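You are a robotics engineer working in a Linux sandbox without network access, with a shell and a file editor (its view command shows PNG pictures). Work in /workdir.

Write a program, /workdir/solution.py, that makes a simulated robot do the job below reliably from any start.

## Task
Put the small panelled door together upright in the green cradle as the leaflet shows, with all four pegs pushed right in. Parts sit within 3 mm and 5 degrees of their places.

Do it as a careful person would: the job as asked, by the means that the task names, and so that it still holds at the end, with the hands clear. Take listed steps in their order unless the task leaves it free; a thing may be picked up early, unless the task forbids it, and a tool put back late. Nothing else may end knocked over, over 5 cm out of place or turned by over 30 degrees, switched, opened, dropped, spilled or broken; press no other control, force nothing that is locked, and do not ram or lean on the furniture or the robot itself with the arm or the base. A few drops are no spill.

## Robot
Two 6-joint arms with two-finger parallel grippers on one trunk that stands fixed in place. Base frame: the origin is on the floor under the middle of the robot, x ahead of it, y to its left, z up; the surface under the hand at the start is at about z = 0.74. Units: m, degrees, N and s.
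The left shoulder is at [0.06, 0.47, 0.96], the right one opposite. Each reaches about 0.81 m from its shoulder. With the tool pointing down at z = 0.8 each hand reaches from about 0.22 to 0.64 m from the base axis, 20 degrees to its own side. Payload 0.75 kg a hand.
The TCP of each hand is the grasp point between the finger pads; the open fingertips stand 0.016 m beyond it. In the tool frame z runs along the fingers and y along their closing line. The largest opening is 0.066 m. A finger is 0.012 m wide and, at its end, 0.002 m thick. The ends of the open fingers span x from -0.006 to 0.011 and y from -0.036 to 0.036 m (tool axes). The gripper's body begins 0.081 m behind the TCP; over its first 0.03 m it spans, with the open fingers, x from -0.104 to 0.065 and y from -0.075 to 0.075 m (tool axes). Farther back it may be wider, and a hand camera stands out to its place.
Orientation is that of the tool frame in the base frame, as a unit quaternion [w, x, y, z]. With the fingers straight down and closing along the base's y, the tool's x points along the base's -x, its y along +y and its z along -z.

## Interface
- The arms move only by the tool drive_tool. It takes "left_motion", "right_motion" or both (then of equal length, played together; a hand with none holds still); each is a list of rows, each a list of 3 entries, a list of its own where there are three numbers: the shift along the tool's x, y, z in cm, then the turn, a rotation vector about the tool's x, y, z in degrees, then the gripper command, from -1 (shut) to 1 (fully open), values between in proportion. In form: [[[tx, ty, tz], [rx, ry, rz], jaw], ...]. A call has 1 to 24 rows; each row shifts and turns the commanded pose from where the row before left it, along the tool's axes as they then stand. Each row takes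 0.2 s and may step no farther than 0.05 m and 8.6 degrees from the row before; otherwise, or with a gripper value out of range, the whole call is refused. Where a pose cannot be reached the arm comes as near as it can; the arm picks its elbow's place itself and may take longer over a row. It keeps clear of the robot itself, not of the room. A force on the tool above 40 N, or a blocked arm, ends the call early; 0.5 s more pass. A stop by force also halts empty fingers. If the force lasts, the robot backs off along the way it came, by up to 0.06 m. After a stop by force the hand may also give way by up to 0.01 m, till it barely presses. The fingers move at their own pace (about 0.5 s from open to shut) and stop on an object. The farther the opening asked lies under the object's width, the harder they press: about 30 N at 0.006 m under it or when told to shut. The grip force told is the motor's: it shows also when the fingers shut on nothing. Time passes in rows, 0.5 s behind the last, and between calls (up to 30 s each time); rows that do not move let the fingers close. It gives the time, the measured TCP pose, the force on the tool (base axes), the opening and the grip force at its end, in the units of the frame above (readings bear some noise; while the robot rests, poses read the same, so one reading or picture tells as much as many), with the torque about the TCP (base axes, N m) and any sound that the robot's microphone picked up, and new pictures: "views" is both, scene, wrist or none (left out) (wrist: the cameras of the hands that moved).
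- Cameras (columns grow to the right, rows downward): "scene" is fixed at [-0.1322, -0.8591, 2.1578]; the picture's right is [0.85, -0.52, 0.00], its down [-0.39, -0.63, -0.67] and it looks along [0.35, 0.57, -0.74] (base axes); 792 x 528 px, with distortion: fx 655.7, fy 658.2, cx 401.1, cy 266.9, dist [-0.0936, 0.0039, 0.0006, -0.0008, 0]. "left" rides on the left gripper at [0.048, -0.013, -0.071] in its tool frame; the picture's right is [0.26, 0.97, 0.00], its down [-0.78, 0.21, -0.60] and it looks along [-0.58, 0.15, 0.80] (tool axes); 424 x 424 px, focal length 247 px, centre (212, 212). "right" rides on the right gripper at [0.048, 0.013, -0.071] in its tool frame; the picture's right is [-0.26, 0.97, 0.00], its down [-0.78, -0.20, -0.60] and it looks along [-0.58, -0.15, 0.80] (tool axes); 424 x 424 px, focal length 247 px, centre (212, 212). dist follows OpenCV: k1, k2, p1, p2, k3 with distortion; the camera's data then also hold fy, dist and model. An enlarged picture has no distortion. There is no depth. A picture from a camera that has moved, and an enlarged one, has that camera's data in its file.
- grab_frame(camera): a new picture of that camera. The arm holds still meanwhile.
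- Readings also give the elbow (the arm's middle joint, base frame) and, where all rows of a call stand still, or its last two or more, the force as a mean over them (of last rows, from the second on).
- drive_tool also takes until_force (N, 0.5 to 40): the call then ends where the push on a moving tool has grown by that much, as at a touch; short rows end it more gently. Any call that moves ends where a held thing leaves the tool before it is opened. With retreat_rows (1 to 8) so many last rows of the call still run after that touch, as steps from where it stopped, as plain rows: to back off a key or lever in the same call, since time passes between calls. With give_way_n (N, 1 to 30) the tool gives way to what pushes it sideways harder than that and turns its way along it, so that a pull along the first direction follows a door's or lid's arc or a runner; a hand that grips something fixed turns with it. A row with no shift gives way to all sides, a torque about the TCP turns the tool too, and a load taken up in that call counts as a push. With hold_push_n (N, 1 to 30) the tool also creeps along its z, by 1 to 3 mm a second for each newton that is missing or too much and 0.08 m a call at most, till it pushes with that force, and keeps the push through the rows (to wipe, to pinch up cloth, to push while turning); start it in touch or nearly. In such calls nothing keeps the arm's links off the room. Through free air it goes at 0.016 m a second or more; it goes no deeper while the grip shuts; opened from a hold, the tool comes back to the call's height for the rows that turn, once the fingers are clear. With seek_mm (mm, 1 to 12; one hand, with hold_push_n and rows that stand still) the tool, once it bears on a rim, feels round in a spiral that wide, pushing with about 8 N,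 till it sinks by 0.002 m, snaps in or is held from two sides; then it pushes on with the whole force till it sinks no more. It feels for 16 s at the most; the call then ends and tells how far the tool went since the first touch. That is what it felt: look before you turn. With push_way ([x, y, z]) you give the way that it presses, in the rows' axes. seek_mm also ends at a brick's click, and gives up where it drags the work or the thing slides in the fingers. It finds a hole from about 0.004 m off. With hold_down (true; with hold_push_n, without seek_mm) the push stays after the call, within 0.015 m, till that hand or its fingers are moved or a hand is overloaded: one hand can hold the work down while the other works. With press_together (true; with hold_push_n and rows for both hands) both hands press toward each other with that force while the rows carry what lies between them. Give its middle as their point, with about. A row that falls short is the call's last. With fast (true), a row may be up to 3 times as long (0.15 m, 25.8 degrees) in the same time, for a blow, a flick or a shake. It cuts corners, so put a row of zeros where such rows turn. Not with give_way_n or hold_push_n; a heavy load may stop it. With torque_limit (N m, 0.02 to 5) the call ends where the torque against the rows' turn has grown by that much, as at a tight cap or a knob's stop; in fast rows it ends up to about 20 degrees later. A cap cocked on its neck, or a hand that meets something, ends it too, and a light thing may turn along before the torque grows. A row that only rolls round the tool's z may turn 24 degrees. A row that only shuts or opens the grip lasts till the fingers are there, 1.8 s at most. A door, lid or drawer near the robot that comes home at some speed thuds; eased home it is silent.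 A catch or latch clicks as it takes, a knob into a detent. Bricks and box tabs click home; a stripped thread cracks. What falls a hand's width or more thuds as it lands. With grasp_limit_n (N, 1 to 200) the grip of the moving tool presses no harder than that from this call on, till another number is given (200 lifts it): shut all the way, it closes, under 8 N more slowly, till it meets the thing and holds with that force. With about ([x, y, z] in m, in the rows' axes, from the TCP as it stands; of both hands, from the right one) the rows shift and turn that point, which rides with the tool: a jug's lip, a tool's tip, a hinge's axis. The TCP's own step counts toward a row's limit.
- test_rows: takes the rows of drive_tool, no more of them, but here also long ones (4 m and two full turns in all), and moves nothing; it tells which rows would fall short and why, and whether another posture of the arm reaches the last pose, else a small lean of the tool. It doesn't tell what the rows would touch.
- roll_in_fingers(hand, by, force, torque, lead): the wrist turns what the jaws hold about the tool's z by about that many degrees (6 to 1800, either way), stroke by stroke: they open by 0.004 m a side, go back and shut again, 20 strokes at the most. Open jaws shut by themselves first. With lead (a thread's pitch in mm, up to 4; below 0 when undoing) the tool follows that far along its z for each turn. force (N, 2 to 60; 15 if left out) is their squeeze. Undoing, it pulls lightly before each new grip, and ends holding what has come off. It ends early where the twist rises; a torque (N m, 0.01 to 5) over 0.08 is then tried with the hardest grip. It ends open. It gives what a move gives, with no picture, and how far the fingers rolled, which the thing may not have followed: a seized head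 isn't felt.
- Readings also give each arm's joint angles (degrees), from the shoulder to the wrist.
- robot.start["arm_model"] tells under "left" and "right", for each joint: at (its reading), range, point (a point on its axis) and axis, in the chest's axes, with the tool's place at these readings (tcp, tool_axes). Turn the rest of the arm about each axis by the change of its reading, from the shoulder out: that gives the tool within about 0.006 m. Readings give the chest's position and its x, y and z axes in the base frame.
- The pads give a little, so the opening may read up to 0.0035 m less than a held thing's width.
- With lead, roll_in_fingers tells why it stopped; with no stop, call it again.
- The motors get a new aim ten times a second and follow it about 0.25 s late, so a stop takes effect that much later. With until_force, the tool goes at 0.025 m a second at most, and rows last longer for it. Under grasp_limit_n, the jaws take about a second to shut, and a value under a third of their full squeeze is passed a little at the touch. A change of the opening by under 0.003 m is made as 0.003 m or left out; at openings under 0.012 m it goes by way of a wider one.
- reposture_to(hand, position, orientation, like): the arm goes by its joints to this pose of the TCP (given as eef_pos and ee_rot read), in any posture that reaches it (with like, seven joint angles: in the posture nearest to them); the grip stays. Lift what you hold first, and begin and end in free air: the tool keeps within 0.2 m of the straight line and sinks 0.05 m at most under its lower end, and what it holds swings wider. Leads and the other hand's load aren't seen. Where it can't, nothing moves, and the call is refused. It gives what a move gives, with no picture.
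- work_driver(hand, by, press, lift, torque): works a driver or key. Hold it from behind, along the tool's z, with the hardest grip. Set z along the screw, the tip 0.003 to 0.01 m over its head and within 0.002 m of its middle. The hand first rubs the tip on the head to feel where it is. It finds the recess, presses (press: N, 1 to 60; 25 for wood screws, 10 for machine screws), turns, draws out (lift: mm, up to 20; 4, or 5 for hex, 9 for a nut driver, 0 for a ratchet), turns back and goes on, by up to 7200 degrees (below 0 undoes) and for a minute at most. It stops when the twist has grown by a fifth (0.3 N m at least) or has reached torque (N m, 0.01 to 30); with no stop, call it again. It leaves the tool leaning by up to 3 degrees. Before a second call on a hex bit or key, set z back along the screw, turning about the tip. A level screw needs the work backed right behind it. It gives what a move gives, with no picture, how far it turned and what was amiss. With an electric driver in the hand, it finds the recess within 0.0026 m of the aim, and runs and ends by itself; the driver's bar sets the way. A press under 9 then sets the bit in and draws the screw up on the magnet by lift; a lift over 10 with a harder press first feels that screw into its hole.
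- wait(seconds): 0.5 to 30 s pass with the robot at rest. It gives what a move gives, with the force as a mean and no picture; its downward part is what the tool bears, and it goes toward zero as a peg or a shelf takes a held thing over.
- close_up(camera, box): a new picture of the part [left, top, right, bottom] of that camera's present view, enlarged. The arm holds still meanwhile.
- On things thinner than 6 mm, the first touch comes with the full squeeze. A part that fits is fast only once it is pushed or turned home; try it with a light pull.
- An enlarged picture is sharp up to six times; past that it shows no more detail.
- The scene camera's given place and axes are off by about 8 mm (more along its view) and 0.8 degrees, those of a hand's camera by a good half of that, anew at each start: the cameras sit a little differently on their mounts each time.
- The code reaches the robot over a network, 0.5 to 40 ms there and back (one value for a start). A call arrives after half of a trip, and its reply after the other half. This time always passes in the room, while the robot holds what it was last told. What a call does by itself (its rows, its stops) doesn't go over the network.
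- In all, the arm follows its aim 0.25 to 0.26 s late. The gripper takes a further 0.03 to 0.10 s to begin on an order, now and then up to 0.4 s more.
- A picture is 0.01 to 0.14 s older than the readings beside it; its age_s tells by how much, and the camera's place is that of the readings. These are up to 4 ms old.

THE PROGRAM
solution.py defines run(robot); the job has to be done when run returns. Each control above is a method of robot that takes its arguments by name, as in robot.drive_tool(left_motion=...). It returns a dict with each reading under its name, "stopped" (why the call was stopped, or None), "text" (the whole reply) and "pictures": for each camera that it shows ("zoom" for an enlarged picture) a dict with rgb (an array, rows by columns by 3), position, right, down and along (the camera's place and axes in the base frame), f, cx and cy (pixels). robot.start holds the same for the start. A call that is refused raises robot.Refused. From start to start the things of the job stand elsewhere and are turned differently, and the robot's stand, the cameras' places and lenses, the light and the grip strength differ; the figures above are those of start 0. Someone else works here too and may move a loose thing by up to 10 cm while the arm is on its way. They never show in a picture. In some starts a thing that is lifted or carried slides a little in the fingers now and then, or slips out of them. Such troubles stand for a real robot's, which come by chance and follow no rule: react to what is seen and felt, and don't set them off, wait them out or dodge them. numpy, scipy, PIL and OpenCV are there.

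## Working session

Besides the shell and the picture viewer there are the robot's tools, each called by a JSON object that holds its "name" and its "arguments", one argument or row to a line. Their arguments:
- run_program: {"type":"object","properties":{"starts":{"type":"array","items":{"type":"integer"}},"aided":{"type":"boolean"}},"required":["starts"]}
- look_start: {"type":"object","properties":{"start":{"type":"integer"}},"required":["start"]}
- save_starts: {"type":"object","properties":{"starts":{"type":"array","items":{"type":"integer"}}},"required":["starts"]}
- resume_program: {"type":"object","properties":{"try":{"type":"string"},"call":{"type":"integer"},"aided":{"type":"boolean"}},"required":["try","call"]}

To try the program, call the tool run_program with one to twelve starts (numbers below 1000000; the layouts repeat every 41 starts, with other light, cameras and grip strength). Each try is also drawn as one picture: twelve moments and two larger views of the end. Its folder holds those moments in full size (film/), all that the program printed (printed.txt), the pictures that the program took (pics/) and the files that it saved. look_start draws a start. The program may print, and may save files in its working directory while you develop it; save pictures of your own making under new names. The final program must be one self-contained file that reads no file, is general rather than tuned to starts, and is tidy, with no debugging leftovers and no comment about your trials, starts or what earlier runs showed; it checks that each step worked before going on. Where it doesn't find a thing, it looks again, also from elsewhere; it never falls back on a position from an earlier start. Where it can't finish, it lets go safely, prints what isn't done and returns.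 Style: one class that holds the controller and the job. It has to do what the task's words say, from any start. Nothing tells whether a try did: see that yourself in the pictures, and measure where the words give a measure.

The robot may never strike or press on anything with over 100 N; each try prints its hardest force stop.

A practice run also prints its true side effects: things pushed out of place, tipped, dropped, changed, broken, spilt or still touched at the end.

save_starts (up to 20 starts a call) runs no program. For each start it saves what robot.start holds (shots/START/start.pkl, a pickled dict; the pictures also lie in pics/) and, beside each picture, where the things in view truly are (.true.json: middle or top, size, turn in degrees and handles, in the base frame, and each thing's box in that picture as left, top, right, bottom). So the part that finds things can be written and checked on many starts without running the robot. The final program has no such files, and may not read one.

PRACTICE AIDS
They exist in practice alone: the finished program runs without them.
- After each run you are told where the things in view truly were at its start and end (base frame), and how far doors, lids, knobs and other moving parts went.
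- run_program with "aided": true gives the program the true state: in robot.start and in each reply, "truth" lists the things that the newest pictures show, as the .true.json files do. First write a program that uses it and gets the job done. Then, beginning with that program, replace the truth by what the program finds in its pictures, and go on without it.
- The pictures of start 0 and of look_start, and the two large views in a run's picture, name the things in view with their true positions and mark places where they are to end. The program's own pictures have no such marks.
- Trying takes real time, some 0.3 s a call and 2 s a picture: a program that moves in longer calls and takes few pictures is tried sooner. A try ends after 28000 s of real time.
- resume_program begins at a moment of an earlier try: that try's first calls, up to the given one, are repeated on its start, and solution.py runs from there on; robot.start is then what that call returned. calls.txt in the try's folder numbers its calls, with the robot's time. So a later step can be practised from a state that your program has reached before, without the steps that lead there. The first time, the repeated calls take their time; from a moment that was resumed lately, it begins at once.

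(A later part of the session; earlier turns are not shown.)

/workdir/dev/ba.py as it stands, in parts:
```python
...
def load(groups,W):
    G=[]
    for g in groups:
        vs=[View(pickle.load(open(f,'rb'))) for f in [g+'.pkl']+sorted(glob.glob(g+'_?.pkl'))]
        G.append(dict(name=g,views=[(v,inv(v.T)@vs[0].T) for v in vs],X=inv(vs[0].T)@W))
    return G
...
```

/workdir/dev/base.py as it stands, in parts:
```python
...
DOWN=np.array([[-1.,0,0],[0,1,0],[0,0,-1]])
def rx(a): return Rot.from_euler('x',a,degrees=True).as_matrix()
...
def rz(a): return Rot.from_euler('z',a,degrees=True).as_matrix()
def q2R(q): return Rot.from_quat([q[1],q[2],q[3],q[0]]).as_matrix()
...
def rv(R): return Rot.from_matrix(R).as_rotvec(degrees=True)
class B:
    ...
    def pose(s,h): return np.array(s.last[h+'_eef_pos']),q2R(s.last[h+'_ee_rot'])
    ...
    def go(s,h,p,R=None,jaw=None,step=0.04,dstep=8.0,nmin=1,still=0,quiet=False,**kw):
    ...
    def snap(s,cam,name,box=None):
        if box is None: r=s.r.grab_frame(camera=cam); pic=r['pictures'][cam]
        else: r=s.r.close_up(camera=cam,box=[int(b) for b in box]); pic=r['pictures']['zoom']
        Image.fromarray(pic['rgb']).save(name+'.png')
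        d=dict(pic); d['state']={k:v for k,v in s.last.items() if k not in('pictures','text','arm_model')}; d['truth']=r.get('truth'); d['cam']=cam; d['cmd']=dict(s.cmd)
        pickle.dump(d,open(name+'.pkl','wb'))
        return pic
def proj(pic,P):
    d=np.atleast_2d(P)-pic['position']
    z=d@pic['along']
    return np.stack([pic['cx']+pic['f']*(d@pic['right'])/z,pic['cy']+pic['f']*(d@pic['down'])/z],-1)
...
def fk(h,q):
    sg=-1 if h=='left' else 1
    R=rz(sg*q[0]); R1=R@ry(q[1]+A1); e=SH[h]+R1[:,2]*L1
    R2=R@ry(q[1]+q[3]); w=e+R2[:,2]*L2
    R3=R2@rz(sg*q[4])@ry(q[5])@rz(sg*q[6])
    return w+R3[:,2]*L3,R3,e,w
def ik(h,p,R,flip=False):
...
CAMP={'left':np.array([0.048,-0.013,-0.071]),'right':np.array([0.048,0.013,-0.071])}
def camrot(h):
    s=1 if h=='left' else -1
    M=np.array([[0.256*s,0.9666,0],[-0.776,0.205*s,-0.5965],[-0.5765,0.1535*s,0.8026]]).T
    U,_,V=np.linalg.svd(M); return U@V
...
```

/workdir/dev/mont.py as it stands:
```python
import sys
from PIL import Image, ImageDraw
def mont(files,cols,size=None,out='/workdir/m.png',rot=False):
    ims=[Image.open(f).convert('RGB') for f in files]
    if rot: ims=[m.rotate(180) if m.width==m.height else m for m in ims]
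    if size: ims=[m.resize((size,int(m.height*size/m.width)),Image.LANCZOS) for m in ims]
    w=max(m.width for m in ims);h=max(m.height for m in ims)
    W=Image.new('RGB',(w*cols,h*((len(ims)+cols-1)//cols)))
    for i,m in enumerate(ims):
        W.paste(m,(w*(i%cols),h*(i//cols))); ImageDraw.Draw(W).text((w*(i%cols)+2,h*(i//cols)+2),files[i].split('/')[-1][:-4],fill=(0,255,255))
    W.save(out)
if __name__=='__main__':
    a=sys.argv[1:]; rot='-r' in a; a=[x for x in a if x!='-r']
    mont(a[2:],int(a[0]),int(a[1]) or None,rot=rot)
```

```bash
cd /workdir/dev; cat > t3.py <<'EOF'
from base import *
D='/workdir/runs/006_start0/'; log=pickle.load(open(D+'log.pk','rb'))
for j,a,q,r,name in log[:19]+log[95:]:
    h='left'; p,R,_,_=fk(h,q); pm=np.array(r['left_eef_pos']); Rm=q2R(r['left_ee_rot'])
    s=f"{r['t']:5.1f} {j} {a:5.2f} {np.array(r['left_joint angles'])[[0,1,3,4,5,6]]} dp {((pm-p)*1000).round(1)} dr {rv(Rm@R.T).round(2)}"
    if name:
        pic=pickle.load(open(D+name+'.pkl','rb')); s+=f" pic {((pic['position']-pm-Rm@CAMP[h])*1000).round(1)}"
    print(s)
EOF
python3 t3.py
```

```text
  8.2 0  0.30 [ 36.4  32.6  74.3  33.5  56.3 111.4] dp [ 2.   3.3 -0.7] dr [0.62 0.28 0.13]
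  9.1 0  0.60 [ 36.7  32.6  74.2  33.5  56.2 111.4] dp [ 2.9  3.3 -0.6] dr [0.54 0.26 0.09] pic [-0.6  0.3  0.3]
 10.2 0  1.00 [ 37.   32.6  74.2  33.6  56.2 111.4] dp [ 3.2  3.2 -0.5] dr [0.44 0.26 0.24]
 11.1 0  1.50 [ 37.7  32.6  74.2  33.5  56.2 111.5] dp [ 2.1  2.1 -0.7] dr [0.44 0.22 0.07] pic [-0.2  0.4  0.6]
 12.3 0  1.30 [ 37.7  32.6  74.2  33.6  56.3 111.4] dp [ 0.3  0.7 -0.7] dr [ 0.52  0.25 -0.31]
 13.2 0  1.10 [ 37.7  32.6  74.2  33.7  56.2 111.3] dp [-0.6 -0.9 -0.4] dr [ 0.44  0.18 -0.49]
 14.1 0  0.90 [ 37.5  32.6  74.2  33.7  56.2 111.3] dp [-0.8 -1.2 -0.3] dr [ 0.36  0.2  -0.35] pic [-0.4  0.2  0.3]
 15.2 0  0.60 [ 37.4  32.6  74.2  33.5  56.1 111.3] dp [-1.7 -2.1 -0.4] dr [ 0.51 -0.01 -0.76]
 16.1 0  0.30 [ 37.1  32.6  74.4  33.6  55.6 111.2] dp [-1.2 -2.6 -1.3] dr [ 0.28 -0.2  -0.32] pic [-0.1  0.5  0.2]
 17.2 0  0.00 [ 36.6  32.6  74.4  33.7  55.7 111.1] dp [-0.5 -1.3 -1.3] dr [ 0.36 -0.02 -0.33]
 18.2 0 -0.50 [ 36.1  32.6  74.4  33.8  55.7 110.8] dp [-0.1 -0.8 -1.9] dr [ 0.28 -0.15 -0.45] pic [-0.3  0.2  0.4]
 19.3 0 -1.00 [ 35.6  32.6  74.5  33.7  56.  111. ] dp [-1.1 -0.6 -2.3] dr [ 0.44  0.15 -0.54]
 20.2 0 -1.50 [ 35.1  32.6  74.5  33.8  55.9 111. ] dp [-0.9 -0.9 -2. ] dr [ 0.43  0.19 -0.37] pic [-0.4  0.6  0.1]
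 21.3 0 -1.30 [ 35.1  32.6  74.5  33.6  55.9 111.1] dp [ 0.4  1.1 -2.4] dr [ 0.54  0.09 -0.22]
 22.2 0 -1.10 [ 35.2  32.6  74.5  33.6  55.9 111.2] dp [ 1.1  1.6 -2.5] dr [ 0.54  0.09 -0.02]
 23.1 0 -0.90 [ 35.4  32.6  74.5  33.6  55.7 111.3] dp [ 2.   1.4 -2.4] dr [0.54 0.04 0.02] pic [-0.5  0.7  0.5]
 24.3 0 -0.60 [ 35.5  32.6  74.5  33.7  55.7 111.1] dp [ 3.2  2.5 -2.1] dr [0.36 0.01 0.25]
 25.2 0 -0.30 [ 35.9  32.6  74.5  33.8  55.5 111.1] dp [ 3.   1.7 -2.1] dr [ 0.36 -0.08  0.24]
 26.1 0  0.00 [ 36.3  32.6  74.6  33.6  55.3 111.1] dp [ 2.3  1.3 -3.1] dr [ 0.44 -0.15  0.05] pic [-0.4  0.4  0.5]
103.7 6  0.60 [ 36.4  32.6  74.7  33.8  55.8 111.2] dp [-0.1  1.  -3.1] dr [ 0.51  0.04 -0.61]
104.6 6  1.20 [ 36.4  32.6  74.7  33.7  55.9 112.3] dp [-0.2  1.4 -3.3] dr [ 0.61  0.25 -0.18] pic [-0.4  0.2  0. ]
105.7 6  2.00 [ 36.4  32.6  74.7  33.7  55.8 112.6] dp [ 0.1  1.2 -3.2] dr [ 0.53 -0.03 -0.55]
106.6 6  3.00 [ 36.4  32.6  74.7  33.6  55.8 114.2] dp [ 0.1  1.5 -3.3] dr [ 0.58  0.2  -0.18] pic [-0.5  0.1  0.1]
107.7 6  2.60 [ 36.4  32.6  74.6  33.8  55.5 113.9] dp [ 0.8  0.2 -3. ] dr [0.36 0.14 0.07]
108.6 6  2.20 [ 36.4  32.6  74.6  33.7  55.8 113.9] dp [ 0.1  0.9 -3.3] dr [0.51 0.53 0.35]
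109.6 6  1.80 [ 36.4  32.6  74.6  33.7  55.7 113.5] dp [ 0.4  0.8 -3.2] dr [0.44 0.43 0.44] pic [-0.6  0.5  0.2]
110.7 6  1.20 [ 36.4  32.6  74.6  33.7  55.8 112.7] dp [-0.1  0.9 -3.3] dr [0.61 0.5  0.08]
111.6 6  0.60 [ 36.4  32.6  74.6  33.7  55.8 112.3] dp [ 0.   0.9 -3.3] dr [0.46 0.59 0.32] pic [-0.4  0.2  0.4]
112.7 6  0.00 [ 36.4  32.6  74.6  33.7  55.7 111.5] dp [ 0.2  0.8 -3.3] dr [0.54 0.3  0.16]
113.6 6 -1.00 [ 36.4  32.6  74.6  33.7  55.8 110.6] dp [-0.1  0.9 -3.3] dr [0.52 0.45 0.18] pic [-0.2  0.3  0.5]
114.7 6 -2.00 [ 36.4  32.6  74.6  33.7  56.  109.6] dp [-0.8  1.  -3.3] dr [0.6  0.65 0.1 ]
115.6 6 -3.00 [ 36.4  32.6  74.6  33.7  55.8 108.3] dp [-0.1  0.9 -3.1] dr [ 0.55  0.32 -0.07] pic [-0.   0.3  0.3]
116.8 6 -2.60 [ 36.4  32.6  74.6  33.7  55.8 108.4] dp [ 0.1  0.8 -3. ] dr [ 0.54  0.14 -0.24]
117.7 6 -2.20 [ 36.4  32.7  74.6  33.7  55.7 108.5] dp [ 0.7  0.6 -3. ] dr [ 0.44 -0.14 -0.47]
118.6 6 -1.80 [ 36.4  32.7  74.6  33.7  55.6 108.9] dp [ 0.8  0.5 -3. ] dr [ 0.44 -0.07 -0.38] pic [-0.7  0.4  0.4]
119.8 6 -1.20 [ 36.4  32.7  74.6  33.7  55.7 109.4] dp [ 0.8  0.5 -3. ] dr [ 0.54 -0.21 -0.51]
120.7 6 -0.60 [ 36.4  32.7  74.6  33.7  55.6 110.4] dp [ 1.1  0.5 -3. ] dr [ 0.44 -0.06 -0.23]
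121.6 6  0.00 [ 36.4  32.7  74.6  33.7  55.8 110.9] dp [ 0.4  0.7 -3.2] dr [ 0.54 -0.04 -0.41] pic [-0.4  0.6  0.4]
```

```bash
cd /workdir; cat > dev/e5.py <<'EOF'
def run(robot):
    b=B(robot); log=[]
    b.go('right',[0.30,-0.35,1.05],DOWN,quiet=True)
    h='left'
    R=rx(-35)@rz(90)@DOWN
    p=np.array([0.46,0.06,0.93])
    b.go(h,[0.40,0.2,1.08],R,quiet=True)
    b.go(h,p,R,still=3,quiet=True)
    def show(tag,r):
        b.last.update(r); pm,Rm=b.pose(h); pc,Rc=b.cmd[h]
        print(tag,r['t'],np.array(r['left_joint angles'])[[0,1,3,4,5,6]],((pm-pc)*1000).round(1),rv(Rm@Rc.T).round(2),r['left_force'])
    for i in range(4): show('wait',robot.wait(seconds=1))
    for i in range(6): show('still',b.go(h,None,quiet=True))
    for i in range(8): show('tiny',b.go(h,p+[0,0,-1e-5*(i+1)],quiet=True))
    for i in range(12): show('z.5',b.go(h,p+[0,0,-5e-4*(i+1)],quiet=True))
    for i in range(8): show('z4',b.go(h,p+[0,0,-0.006-4e-3*(i+1)],nmin=4,quiet=True))
    for i in range(3): show('wait',robot.wait(seconds=3))
    for i in range(8): show('up4',b.go(h,p+[0,0,-0.038+4e-3*(i+1)],nmin=4,quiet=True))
    for i in range(3): show('wait',robot.wait(seconds=3))
EOF
cat dev/base.py dev/e5.py > solution.py
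```

```text
(no output)
```

{"name": "run_program", "arguments": {
  "starts": [0],
  "aided": true
}}

```text
start 0: the program ran to its end; ended at 74 s after 55 calls; force stops 0; side effects: none; picture: runs/007_start0/film.png
truly, at the start (base frame, m): wide bottom rail middle [0.42, 0.02, 0.781], turned -90.0 degrees; narrow top rail middle [0.355, 0.02, 0.777], turned -90.0 degrees; oak stile middle [0.56, 0.37, 0.864], turned -90.0 degrees; oak stile middle [0.56, 0.295, 0.864], turned -90.0 degrees; oak muntin middle [0.56, 0.225, 0.832], turned -90.0 degrees; walnut panel middle [0.49, -0.205, 0.833], turned -90.0 degrees; maple panel middle [0.49, -0.295, 0.833], turned -90.0 degrees; maple panel middle [0.57, -0.205, 0.833], turned -90.0 degrees; walnut panel middle [0.57, -0.295, 0.833], turned -90.0 degrees; walnut peg middle [0.43, 0.355, 0.775], turned -90.0 degrees; walnut peg middle [0.43, 0.305, 0.775], turned -90.0 degrees; walnut peg middle [0.43, 0.255, 0.775], turned -90.0 degrees; walnut peg middle [0.43, 0.205, 0.775], turned -90.0 degrees; door cradle middle [0.52, 0.02, 0.797], turned -90.0 degrees; panelled door kit board middle [0.47, 0.02, 0.767], turned -90.0 degrees
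truly, at the end (base frame, m): wide bottom rail middle [0.42, 0.02, 0.781], turned -90.0 degrees; narrow top rail middle [0.355, 0.02, 0.777], turned -90.0 degrees; oak stile middle [0.56, 0.37, 0.864], turned -90.0 degrees; oak stile middle [0.56, 0.295, 0.864], turned -90.0 degrees; oak muntin middle [0.56, 0.225, 0.832], turned -90.0 degrees; walnut panel middle [0.49, -0.205, 0.833], turned -90.0 degrees; maple panel middle [0.49, -0.295, 0.833], turned -90.0 degrees; maple panel middle [0.57, -0.205, 0.833], turned -90.0 degrees; walnut panel middle [0.57, -0.295, 0.833], turned -90.0 degrees; walnut peg middle [0.43, 0.355, 0.775], turned -90.0 degrees; walnut peg middle [0.43, 0.305, 0.775], turned -90.0 degrees; walnut peg middle [0.43, 0.255, 0.775], turned -90.0 degrees; walnut peg middle [0.43, 0.205, 0.775], turned -90.0 degrees; door cradle middle [0.52, 0.02, 0.797], turned -90.0 degrees; panelled door kit board middle [0.47, 0.02, 0.767], turned -90.0 degrees; panelled door leaflet middle [0.817, 0.009, 0.873], turned -88.0 degrees
 36.3  32.7  74.5  33.8  55.3 111. ] [3.1 1.4 2.4] [ 0.34 -0.21  0.15] [1.5, -1.7, 2.8]
z.5 31.3 [ 36.3  32.7  74.6  33.8  55.3 111. ] [3.  1.4 2.7] [ 0.34 -0.21  0.15] [1.7, -2.0, 0.6]
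z.5 32.0 [ 36.3  32.7  74.6  33.8  55.3 111. ] [2.9 1.4 3.1] [ 0.34 -0.21  0.15] [1.8, -0.4, 1.5]
z4 33.4 [ 36.3  32.7  74.9  33.9  54.8 110.7] [3.  1.1 5.5] [ 0.2  -0.34  0.28] [1.4, -0.3, 2.7]
z4 34.7 [ 36.3  33.   75.2  34.2  54.3 110.3] [3.1 0.9 5.7] [ 0.28 -0.41  0.3 ] [0.5, 0.0, 3.1]
z4 36.0 [ 36.3  33.3  75.6  34.5  53.7 109.8] [3.1 0.9 4.9] [ 0.18 -0.36  0.2 ] [1.0, -0.5, 2.1]
z4 37.3 [ 36.3  33.7  76.1  34.8  53.2 109.2] [2.5 1.1 3.5] [ 0.26 -0.28  0.17] [-0.6, 0.7, 1.7]
z4 38.6 [ 36.3  33.9  76.5  35.2  52.7 108.7] [2.1 0.9 3.9] [ 0.2  -0.23  0.07] [1.9, -0.9, 1.8]
z4 40.0 [ 36.3  34.2  76.5  35.3  52.3 108.4] [3.  0.5 4.6] [ 0.2  -0.39  0.12] [0.8, -1.0, 2.4]
z4 41.3 [ 36.3  34.4  76.8  35.6  51.9 107.9] [2.4 0.6 5.3] [ 0.1  -0.49  0.07] [0.9, -0.6, 2.2]
z4 42.6 [ 36.3  34.7  77.2  35.8  51.4 107.5] [2.5 0.8 5.4] [ 0.26 -0.33  0.02] [-0.4, -1.6, 2.2]
wait 46.1 [ 36.3  34.7  77.2  35.8  51.4 107.5] [1.9 1.  4.5] [ 0.18 -0.26 -0.  ] [1.0, -0.2, 1.7]
wait 49.6 [ 36.3  34.8  77.3  35.9  51.4 107.5] [1.9 1.2 3.5] [ 0.28 -0.15  0.05] [0.3, -0.1, 1.8]
wait 53.1 [ 36.3  34.8  77.4  35.9  51.4 107.5] [1.6 1.4 2.8] [ 0.28 -0.15  0.05] [0.1, -0.2, 1.3]
up4 54.5 [ 36.3  34.8  77.4  35.9  51.7 107.5] [ 0.7  1.9 -1.5] [ 0.36  0.18 -0.23] [-5.0, 4.0, -0.3]
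up4 55.8 [ 36.3  34.8  77.3  35.7  51.9 107.8] [ 0.2  2.4 -5.7] [ 0.54  0.41 -0.04] [-0.8, 0.0, -0.3]
up4 57.1 [ 36.3  34.8  77.3  35.4  52.6 108.2] [-1.6  3.2 -9.9] [ 1.03  0.9  -0.11] [-3.0, 3.4, -2.1]
up4 58.4 [ 36.3  34.8  77.   35.1  53.  108.8] [ -1.8   3.3 -12.5] [1.21 1.13 0.07] [-1.4, 1.3, -1.5]
up4 59.8 [ 36.3  34.7  76.5  34.9  53.5 109.2] [ -1.2   3.  -14.1] [1.21 1.28 0.02] [0.7, -0.4, -3.0]
up4 61.1 [ 36.3  34.5  76.2  34.6  54.  109.6] [ -1.2   3.  -15. ] [ 1.28  1.31 -0.16] [0.3, -1.0, -3.3]
up4 62.4 [ 36.3  34.3  76.   34.3  54.5 110. ] [ -1.5   3.5 -15.7] [ 1.46  1.33 -0.08] [-0.3, 0.8, -3.6]
up4 63.7 [ 36.3  34.   75.8  34.2  54.9 110.3] [ -1.7   3.3 -15.9] [ 1.31  1.28 -0.24] [1.1, -0.5, -3.3]
wait 67.2 [ 36.3  33.9  75.7  34.2  54.9 110.3] [ -1.4   3.  -14.8] [ 1.21  1.23 -0.13] [2.0, -0.3, -2.5]
wait 70.8 [ 36.3  33.8  75.6  34.2  54.9 110.3] [ -1.1   2.8 -13.4] [ 1.05  1.08 -0.08] [1.4, -0.8, -1.5]
wait 74.2 [ 36.3  33.8  75.5  34.1  54.9 110.3] [ -0.8   2.6 -12.6] [ 1.1   0.98 -0.14] [1.1, -0.8, -1.3]
```

```bash
cd /workdir; head -22 runs/007_start0/printed.txt
```

```text
wait 8.7 [ 36.1  32.4  74.4  33.5  56.3 111.1] [ 1.6  3.4 -0.4] [ 0.62  0.13 -0.13] [-5.6, 4.2, 0.2]
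wait 10.3 [ 36.1  32.4  74.4  33.5  56.3 111.1] [ 1.8  3.2 -0.3] [ 0.62  0.13 -0.13] [-5.9, 4.2, -0.5]
wait 11.8 [ 36.1  32.5  74.3  33.5  56.3 111.1] [ 1.7  3.1 -0.4] [ 0.62  0.13 -0.13] [-3.9, 3.9, 0.2]
wait 13.3 [ 36.2  32.5  74.3  33.5  56.3 111.1] [ 1.8  3.  -0.3] [ 0.54  0.05 -0.1 ] [-5.0, 3.5, 0.6]
still 14.0 [ 36.2  32.5  74.3  33.5  56.3 111.1] [ 1.9  2.9 -0.3] [ 0.54  0.05 -0.1 ] [-4.6, 2.5, 0.7]
still 14.7 [ 36.2  32.5  74.3  33.5  56.3 111.1] [ 1.9  2.9 -0.3] [ 0.54  0.05 -0.1 ] [-3.0, 2.9, 0.2]
still 15.4 [ 36.2  32.5  74.2  33.5  56.3 111.2] [ 2.   2.8 -0.3] [ 0.54  0.05 -0.1 ] [-3.6, 1.8, 0.0]
still 16.2 [ 36.2  32.5  74.2  33.5  56.3 111.2] [ 2.   2.8 -0.2] [ 0.62  0.08 -0.28] [-4.0, 2.6, 0.8]
still 16.9 [ 36.2  32.5  74.2  33.5  56.3 111.2] [ 2.   2.7 -0.2] [ 0.46  0.08 -0.28] [-3.5, 2.5, 0.5]
still 17.6 [ 36.2  32.5  74.2  33.5  56.3 111.2] [ 2.1  2.6 -0.2] [ 0.46  0.08 -0.28] [-3.1, 2.2, 0.4]
tiny 18.3 [ 36.2  32.5  74.2  33.5  56.3 111.2] [ 2.1  2.6 -0.2] [ 0.46  0.08 -0.28] [-3.5, 3.1, 0.9]
tiny 19.1 [ 36.2  32.5  74.2  33.5  56.3 111.2] [ 2.   2.5 -0.1] [ 0.46  0.08 -0.28] [-3.7, 2.7, 0.8]
tiny 19.8 [ 36.2  32.6  74.2  33.5  56.3 111.2] [ 2.1  2.5 -0.1] [ 0.46  0.08 -0.28] [-3.0, 2.3, -0.1]
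tiny 20.5 [ 36.2  32.6  74.2  33.5  56.3 111.2] [ 2.1  2.5 -0.1] [ 0.46  0.08 -0.28] [-3.3, 2.2, 0.6]
tiny 21.2 [ 36.2  32.6  74.1  33.5  56.3 111.2] [ 2.1  2.4 -0.1] [ 0.46  0.08 -0.28] [-4.1, 2.9, 0.7]
tiny 21.9 [ 36.2  32.6  74.1  33.5  56.3 111.2] [ 2.1  2.4 -0. ] [ 0.46  0.08 -0.28] [-3.3, 2.1, 0.3]
tiny 22.7 [ 36.2  32.6  74.1  33.5  56.3 111.2] [ 2.2  2.3 -0. ] [ 0.46  0.08 -0.28] [-3.3, 2.1, 1.2]
tiny 23.4 [ 36.2  32.6  74.1  33.5  56.3 111.2] [ 2.2  2.3 -0. ] [ 0.46  0.08 -0.28] [-2.3, 2.4, 0.0]
z.5 24.1 [ 36.2  32.6  74.1  33.5  56.2 111.2] [2.3 2.2 0.4] [ 0.51  0.03 -0.18] [-2.3, 1.7, 1.0]
z.5 24.8 [ 36.2  32.6  74.1  33.5  56.2 111.2] [2.3 2.2 0.9] [ 0.51  0.03 -0.18] [-2.2, 2.0, 0.3]
z.5 25.6 [ 36.2  32.6  74.1  33.5  56.  111.2] [3.  1.6 1.4] [ 0.44 -0.2  -0.11] [0.3, -1.4, 2.0]
z.5 26.3 [ 36.2  32.6  74.1  33.6  55.8 111.2] [3.5 1.3 1.9] [ 0.36 -0.23  0.07] [2.0, -0.6, 0.6]
```

```bash
cd /workdir; cat > dev/e6.py <<'EOF'
def gojoint(b,h,q,log):
    q0=np.array(b.last[h+'_joint angles']); p0,R0=b.cmd[h]
    qc,_=ik(h,p0,R0,flip=q0[5]<0)
    for j in (4,6): qc[j]+=360*np.round((q0[j]-qc[j])/360)
    n=2
    while True:
        P=[fk(h,qc+(q-qc)*t)[:2] for t in np.linspace(0,1,n+1)]
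        if all(np.linalg.norm(a[0]-c[0])<0.04 and np.linalg.norm(rv(a[1].T@c[1]))<8 for a,c in zip(P,P[1:])): break
        n+=1
    rows=[[(a[1].T@(c[0]-a[0])*100).tolist(),rv(a[1].T@c[1]).tolist(),b.jaw[h]] for a,c in zip(P,P[1:])]
    for i in range(0,len(rows),24):
        r=b.r.drive_tool(**{h+'_motion':rows[i:i+24]}); b.last.update(r)
        if r['stopped']: print(r['stopped'])
    b.cmd[h]=P[-1]
    log.append((h,qc,q.copy(),{k:v for k,v in r.items() if k.startswith(h) or k=='t'}))
def run(robot):
    b=B(robot); log=[]; rng=np.random.default_rng(1)
    bd=np.array([t for t in robot.start['truth'] if 'cradle' in t['name']][0]['centre'])
    b.go('right',[0.28,-0.45,1.1],DOWN,quiet=True)
    for h,s in (('left',1),('right',-1)):
        b.go(h,[0.30,0.35*s,1.13],DOWN,quiet=True); n=0
        while n<22:
            p=np.array([rng.uniform(0.3,0.55),s*rng.uniform(-0.1,0.35),rng.uniform(1.04,1.15)])
            R=Rot.from_rotvec(rng.normal(size=3)*[30,30,0],degrees=True).as_matrix()@rz(rng.uniform(-120,120))@DOWN
            q,d=ik(h,p,R)
            if q is None or d>0.595 or abs(q[6])>165 or abs(q[4])>110 or not 25<q[5]<118 or q[1]>66 or R[2,2]>-0.4: continue
            C=R@camrot(h); c=p+R@CAMP[h]; u=C.T@(bd+[-0.05,0.08*s,0]-c)
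            if u[2]<0 or abs(u[0]/u[2])>0.4 or not -0.7<u[1]/u[2]<0.1: continue
            gojoint(b,h,q,log)
            for k in range(2):
                q=q+rng.choice([-1,1],7)*np.array([1.5,2.2,0,1.8,2,2,2]); gojoint(b,h,q,log)
            b.go(h,None,quiet=True)
            b.snap(h,f'cal_{h}{n:02d}'); n+=1
        gojoint(b,h,ik(h,[0.30,0.35*s,1.13],DOWN)[0],log)
        for j in (1,0.5,0,-0.5,-0.8,-1):
            b.go(h,None,jaw=j,still=4,quiet=True); b.snap(h,f'jaw_{h}{j}'); b.snap(h,f'jawz_{h}{j}',[106,106,318,318]); print(j,b.last[h+'_grip_width'],b.last[h+'_grasp_force'])
        b.go(h,[0.28,0.45*s,1.1],DOWN,jaw=1,quiet=True)
    pickle.dump(log,open('log.pk','wb'))
    h='right'; sc=robot.start['pictures']['scene']
    for i,roll in enumerate((0,-90,-180)):
        for jaw in (1,-1):
            b.go(h,[0.33,0.08,1.12],rx(90)@rz(roll)@DOWN,jaw=jaw,still=3)
            p,R=b.pose(h); u,v=proj(sc,p-R[:,2]*0.1)[0]
            b.snap('scene',f'hand{i}{jaw}',[u-150,v-100,u+150,v+100])
EOF
cat dev/base.py dev/e6.py > solution.py
```

```text
(no output)
```

{"name": "run_program", "arguments": {
  "starts": [2,5],
  "aided": true
}}

```text
start 2: the program ran to its end; ended at 322 s after 276 calls; force stops 0; side effects: none; picture: runs/008_start2/film.png
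truly, at the start (base frame, m): wide bottom rail middle [0.42, 0.02, 0.781], turned -90.0 degrees; narrow top rail middle [0.355, 0.02, 0.777], turned -90.0 degrees; oak stile middle [0.56, 0.37, 0.864], turned -90.0 degrees; oak stile middle [0.56, 0.295, 0.864], turned -90.0 degrees; oak muntin middle [0.56, 0.225, 0.832], turned -90.0 degrees; walnut panel middle [0.49, -0.205, 0.833], turned -90.0 degrees; maple panel middle [0.49, -0.295, 0.833], turned -90.0 degrees; maple panel middle [0.57, -0.205, 0.833], turned -90.0 degrees; walnut panel middle [0.57, -0.295, 0.833], turned -90.0 degrees; walnut peg middle [0.43, 0.305, 0.775], turned -90.0 degrees; walnut peg middle [0.43, 0.255, 0.775], turned -90.0 degrees; walnut peg middle [0.43, 0.205, 0.775], turned -90.0 degrees; door cradle middle [0.52, 0.02, 0.797], turned -90.0 degrees; panelled door kit board middle [0.47, 0.02, 0.767], turned -90.0 degrees
truly, at the end (base frame, m): wide bottom rail middle [0.42, 0.02, 0.781], turned -90.0 degrees; narrow top rail middle [0.355, 0.02, 0.777], turned -90.0 degrees; oak stile middle [0.56, 0.37, 0.864], turned -90.0 degrees; oak stile middle [0.56, 0.295, 0.864], turned -90.0 degrees; oak muntin middle [0.56, 0.225, 0.832], turned -90.0 degrees; walnut panel middle [0.49, -0.205, 0.833], turned -90.0 degrees; maple panel middle [0.49, -0.295, 0.833], turned -90.0 degrees; maple panel middle [0.57, -0.205, 0.833], turned -90.0 degrees; walnut panel middle [0.57, -0.295, 0.833], turned -90.0 degrees; walnut peg middle [0.43, 0.355, 0.775], turned -90.0 degrees; walnut peg middle [0.43, 0.305, 0.775], turned -90.0 degrees; walnut peg middle [0.43, 0.255, 0.775], turned -90.0 degrees; walnut peg middle [0.43, 0.205, 0.775], turned -90.0 degrees; door cradle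 middle [0.52, 0.02, 0.797], turned -90.0 degrees; panelled door kit board middle [0.47, 0.02, 0.767], turned -90.0 degrees
1 0.0659 0.1
0.5 0.0499 0.0
0 0.0331 0.0
-0.5 0.0172 0.1
-0.8 0.0059 0.0
-1 0.0 26.0
1 0.0659 0.2
0.5 0.0499 0.0
0 0.0331 0.0
-0.5 0.0172 0.0
-0.8 0.0059 0.1
-1 0.0 25.7
right t 307.1 cmd [0.33 0.08 1.12] err mm [ 3.4 -2.4 -1. ] deg [-0.32 -0.08 -0.24] F [-1.1, -2.5, 1.4] w 0.0659 q [51.9, 20.1, 0.0, 89.5, 113.0, 41.8, -30.1]
right t 309.3 cmd [0.33 0.08 1.12] err mm [ 3.  -2.2 -0.7] deg [-0.16 -0.41 -0.24] F [-2.9, -2.4, 0.3] w 0.0 q [51.9, 20.2, 0.0, 89.5, 113.0, 41.9, -30.4]
right t 313.2 cmd [0.33 0.08 1.12] err mm [ 2.7 -1.9 -0.3] deg [-0.11 -0.57 -0.23] F [0.2, 1.6, -0.8] w 0.0659 q [52.0, 20.2, 0.0, 89.5, 113.4, 41.8, 59.1]
right t 315.4 cmd [0.33 0.08 1.12] err mm [ 2.4 -1.9 -0.2] deg [ 0.   -0.46 -0.23] F [0.5, 0.6, 0.9] w 0.0 q [52.0, 20.2, 0.0, 89.5, 113.5, 41.9, 59.1]
right t 319.4 cmd [0.33 0.08 1.12] err mm [ 2.4 -1.7 -0.5] deg [-0.08 -0.32 -0.16] F [-0.7, -2.5, 0.4] w 0.0659 q [52.1, 20.2, 0.0, 89.5, 113.5, 41.8, 149.4]
right t 321.6 cmd [0.33 0.08 1.12] err mm [ 2.6 -1.3 -1.6] deg [-0.32 -0.32 -0.16] F [-1.8, -2.9, 1.1] w 0.0 q [52.1, 20.2, 0.0, 89.5, 113.1, 41.5, 149.7]

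start 5: the program ran to its end; ended at 316 s after 279 calls; force stops 0; side effects: none; picture: runs/008_start5/film.png
truly, at the start (base frame, m): wide bottom rail middle [0.37, 0.07, 0.781], turned -90.0 degrees; narrow top rail middle [0.305, 0.07, 0.777], turned -90.0 degrees; oak stile middle [0.51, 0.42, 0.864], turned -90.0 degrees; oak stile middle [0.51, 0.345, 0.864], turned -90.0 degrees; oak muntin middle [0.51, 0.275, 0.832], turned -90.0 degrees; walnut panel middle [0.44, -0.155, 0.833], turned -90.0 degrees; maple panel middle [0.44, -0.245, 0.833], turned -90.0 degrees; maple panel middle [0.52, -0.155, 0.833], turned -90.0 degrees; walnut panel middle [0.52, -0.245, 0.833], turned -90.0 degrees; walnut peg middle [0.38, 0.405, 0.775], turned -90.0 degrees; walnut peg middle [0.38, 0.355, 0.775], turned -90.0 degrees; walnut peg middle [0.38, 0.305, 0.775], turned -90.0 degrees; walnut peg middle [0.38, 0.255, 0.775], turned -90.0 degrees; door cradle middle [0.47, 0.07, 0.797], turned -90.0 degrees; panelled door kit board middle [0.42, 0.07, 0.767], turned -90.0 degrees
truly, at the end (base frame, m): wide bottom rail middle [0.37, 0.07, 0.781], turned -90.0 degrees; narrow top rail middle [0.305, 0.07, 0.777], turned -90.0 degrees; oak stile middle [0.51, 0.42, 0.864], turned -90.0 degrees; oak stile middle [0.51, 0.345, 0.864], turned -90.0 degrees; oak muntin middle [0.51, 0.275, 0.832], turned -90.0 degrees; walnut panel middle [0.44, -0.155, 0.833], turned -90.0 degrees; maple panel middle [0.44, -0.245, 0.833], turned -90.0 degrees; maple panel middle [0.52, -0.155, 0.833], turned -90.0 degrees; walnut panel middle [0.52, -0.245, 0.833], turned -90.0 degrees; walnut peg middle [0.38, 0.405, 0.775], turned -90.0 degrees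; walnut peg middle [0.38, 0.355, 0.775], turned -90.0 degrees; walnut peg middle [0.38, 0.305, 0.775], turned -90.0 degrees; walnut peg middle [0.38, 0.255, 0.775], turned -90.0 degrees; door cradle middle [0.47, 0.07, 0.797], turned -90.0 degrees; panelled door kit board middle [0.42, 0.07, 0.767], turned -90.0 degrees
1 0.066 0.1
0.5 0.0499 0.0
0 0.0331 0.1
-0.5 0.017 0.1
-0.8 0.006 0.1
-1 0.0 19.9
1 0.066 0.1
0.5 0.0499 0.0
0 0.0331 0.0
-0.5 0.0161 0.1
-0.8 0.006 0.1
-1 0.0 20.3
right t 301.0 cmd [0.33 0.08 1.12] err mm [ 2.7 -2.6  0.7] deg [-0.08 -0.08 -0.24] F [-2.7, -3.8, -0.9] w 0.066 q [52.0, 20.0, 0.0, 89.5, 113.1, 41.9, -30.1]
right t 303.4 cmd [0.33 0.08 1.12] err mm [ 2.2 -2.5  2.1] deg [ 0.4  -0.24 -0.08] F [-1.8, -3.4, 0.9] w 0.0 q [52.0, 20.1, 0.0, 89.5, 113.7, 42.2, -30.7]
right t 307.2 cmd [0.33 0.08 1.12] err mm [ 2.5 -1.4  0.9] deg [ 0.   -0.69 -0.46] F [0.7, 0.2, -0.4] w 0.0658 q [52.2, 20.1, 0.0, 89.5, 113.7, 41.5, 58.9]
right t 309.4 cmd [0.33 0.08 1.12] err mm [ 1.6 -1.4  1.2] deg [ 0.17 -0.4  -0.29] F [-0.6, -1.0, -0.5] w 0.0 q [52.2, 20.1, 0.0, 89.5, 113.8, 41.8, 59.1]
right t 313.4 cmd [0.33 0.08 1.12] err mm [ 1.8 -1.2  0.9] deg [ 0.16 -0.81 -0.32] F [1.7, 0.7, 1.0] w 0.066 q [52.2, 20.1, 0.0, 89.5, 113.8, 41.6, 148.7]
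right t 315.6 cmd [0.33 0.08 1.12] err mm [ 1.2 -1.2  1. ] deg [ 0.16 -0.73 -0.24] F [0.5, 0.2, 0.6] w 0.0 q [52.2, 20.1, 0.0, 89.5, 113.8, 41.8, 148.8]
```

```bash
cd /workdir; ls runs; cd runs/008_start2 && python3 ../../dev/mont.py 2 0 hand01.png hand11.png hand21.png hand1-1.png
```

```text
002_start0
003_start0
004_start0
005_start0
006_start0
007_start0
008_start2
008_start5
```

View /workdir/m.png

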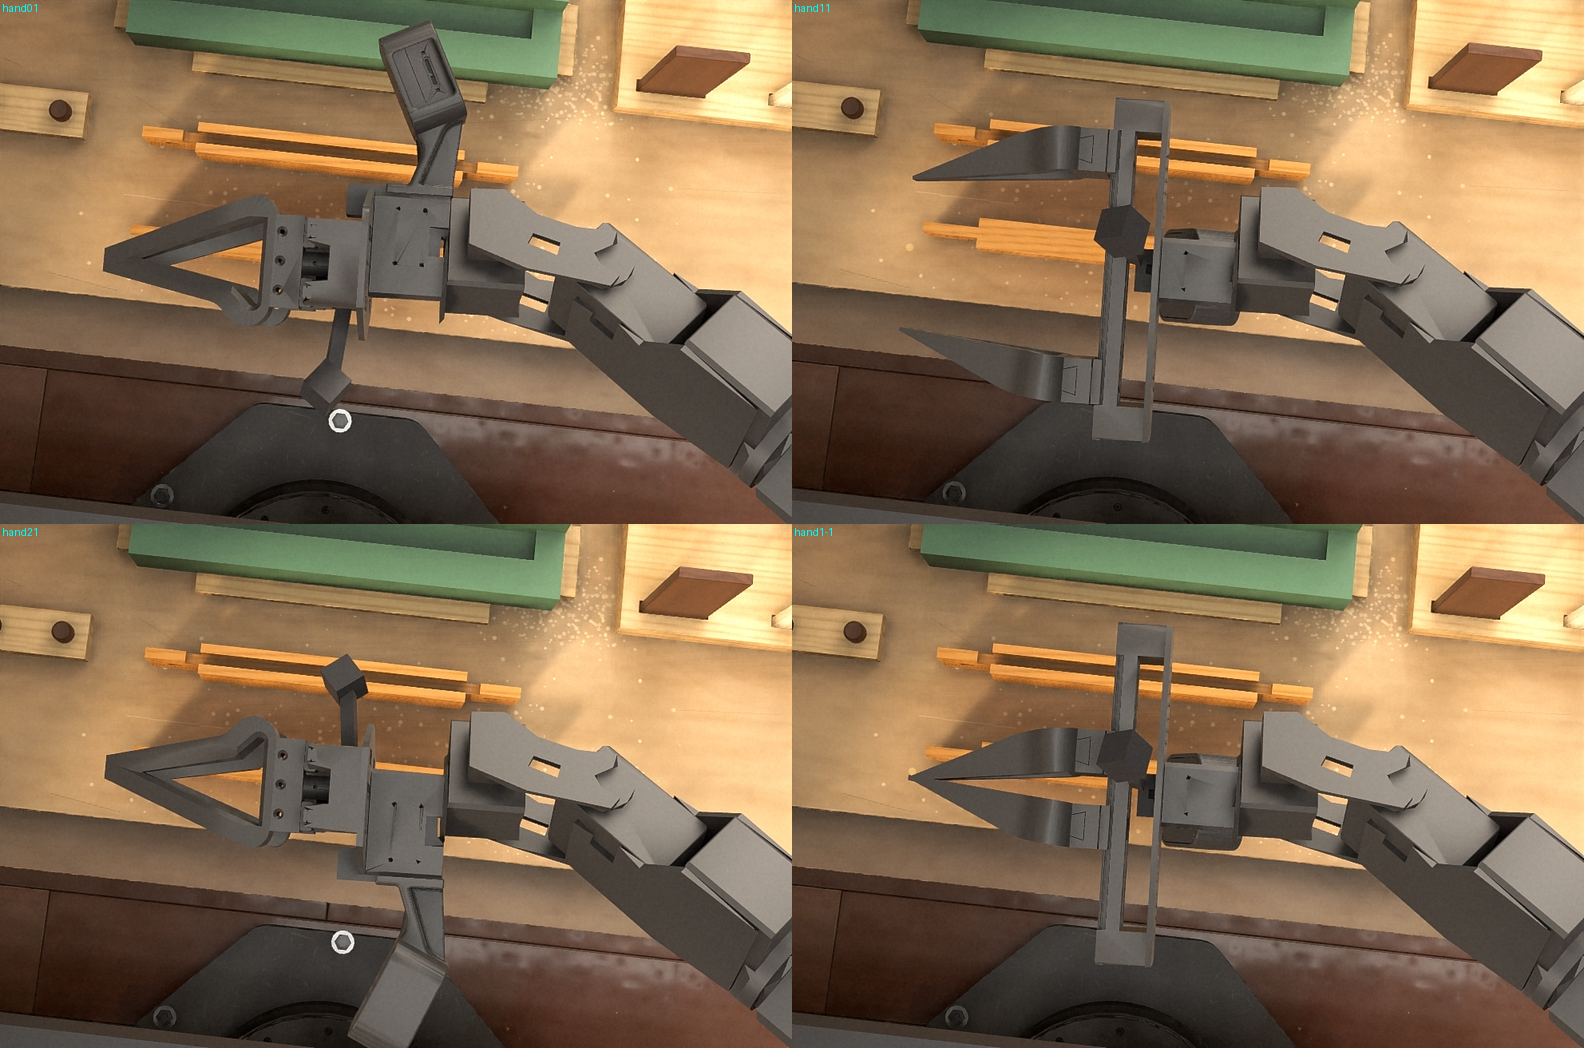

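```bash
cd /workdir/runs/008_start2 && python3 - <<'EOF'
from PIL import Image
import numpy as np
fs=['jaw_left1','jaw_left0','jaw_left-1','jawz_left0','jaw_right1','jaw_right0','jaw_right-1','jawz_right-0.8']
ims=[(255*(np.array(Image.open(f+'.png').convert('RGB'))/255.)**0.55).astype('uint8') for f in fs]
Image.fromarray(np.vstack([np.hstack(ims[:4]),np.hstack(ims[4:])])).save('/workdir/m.png')
EOF
```

```text
(no output)
```

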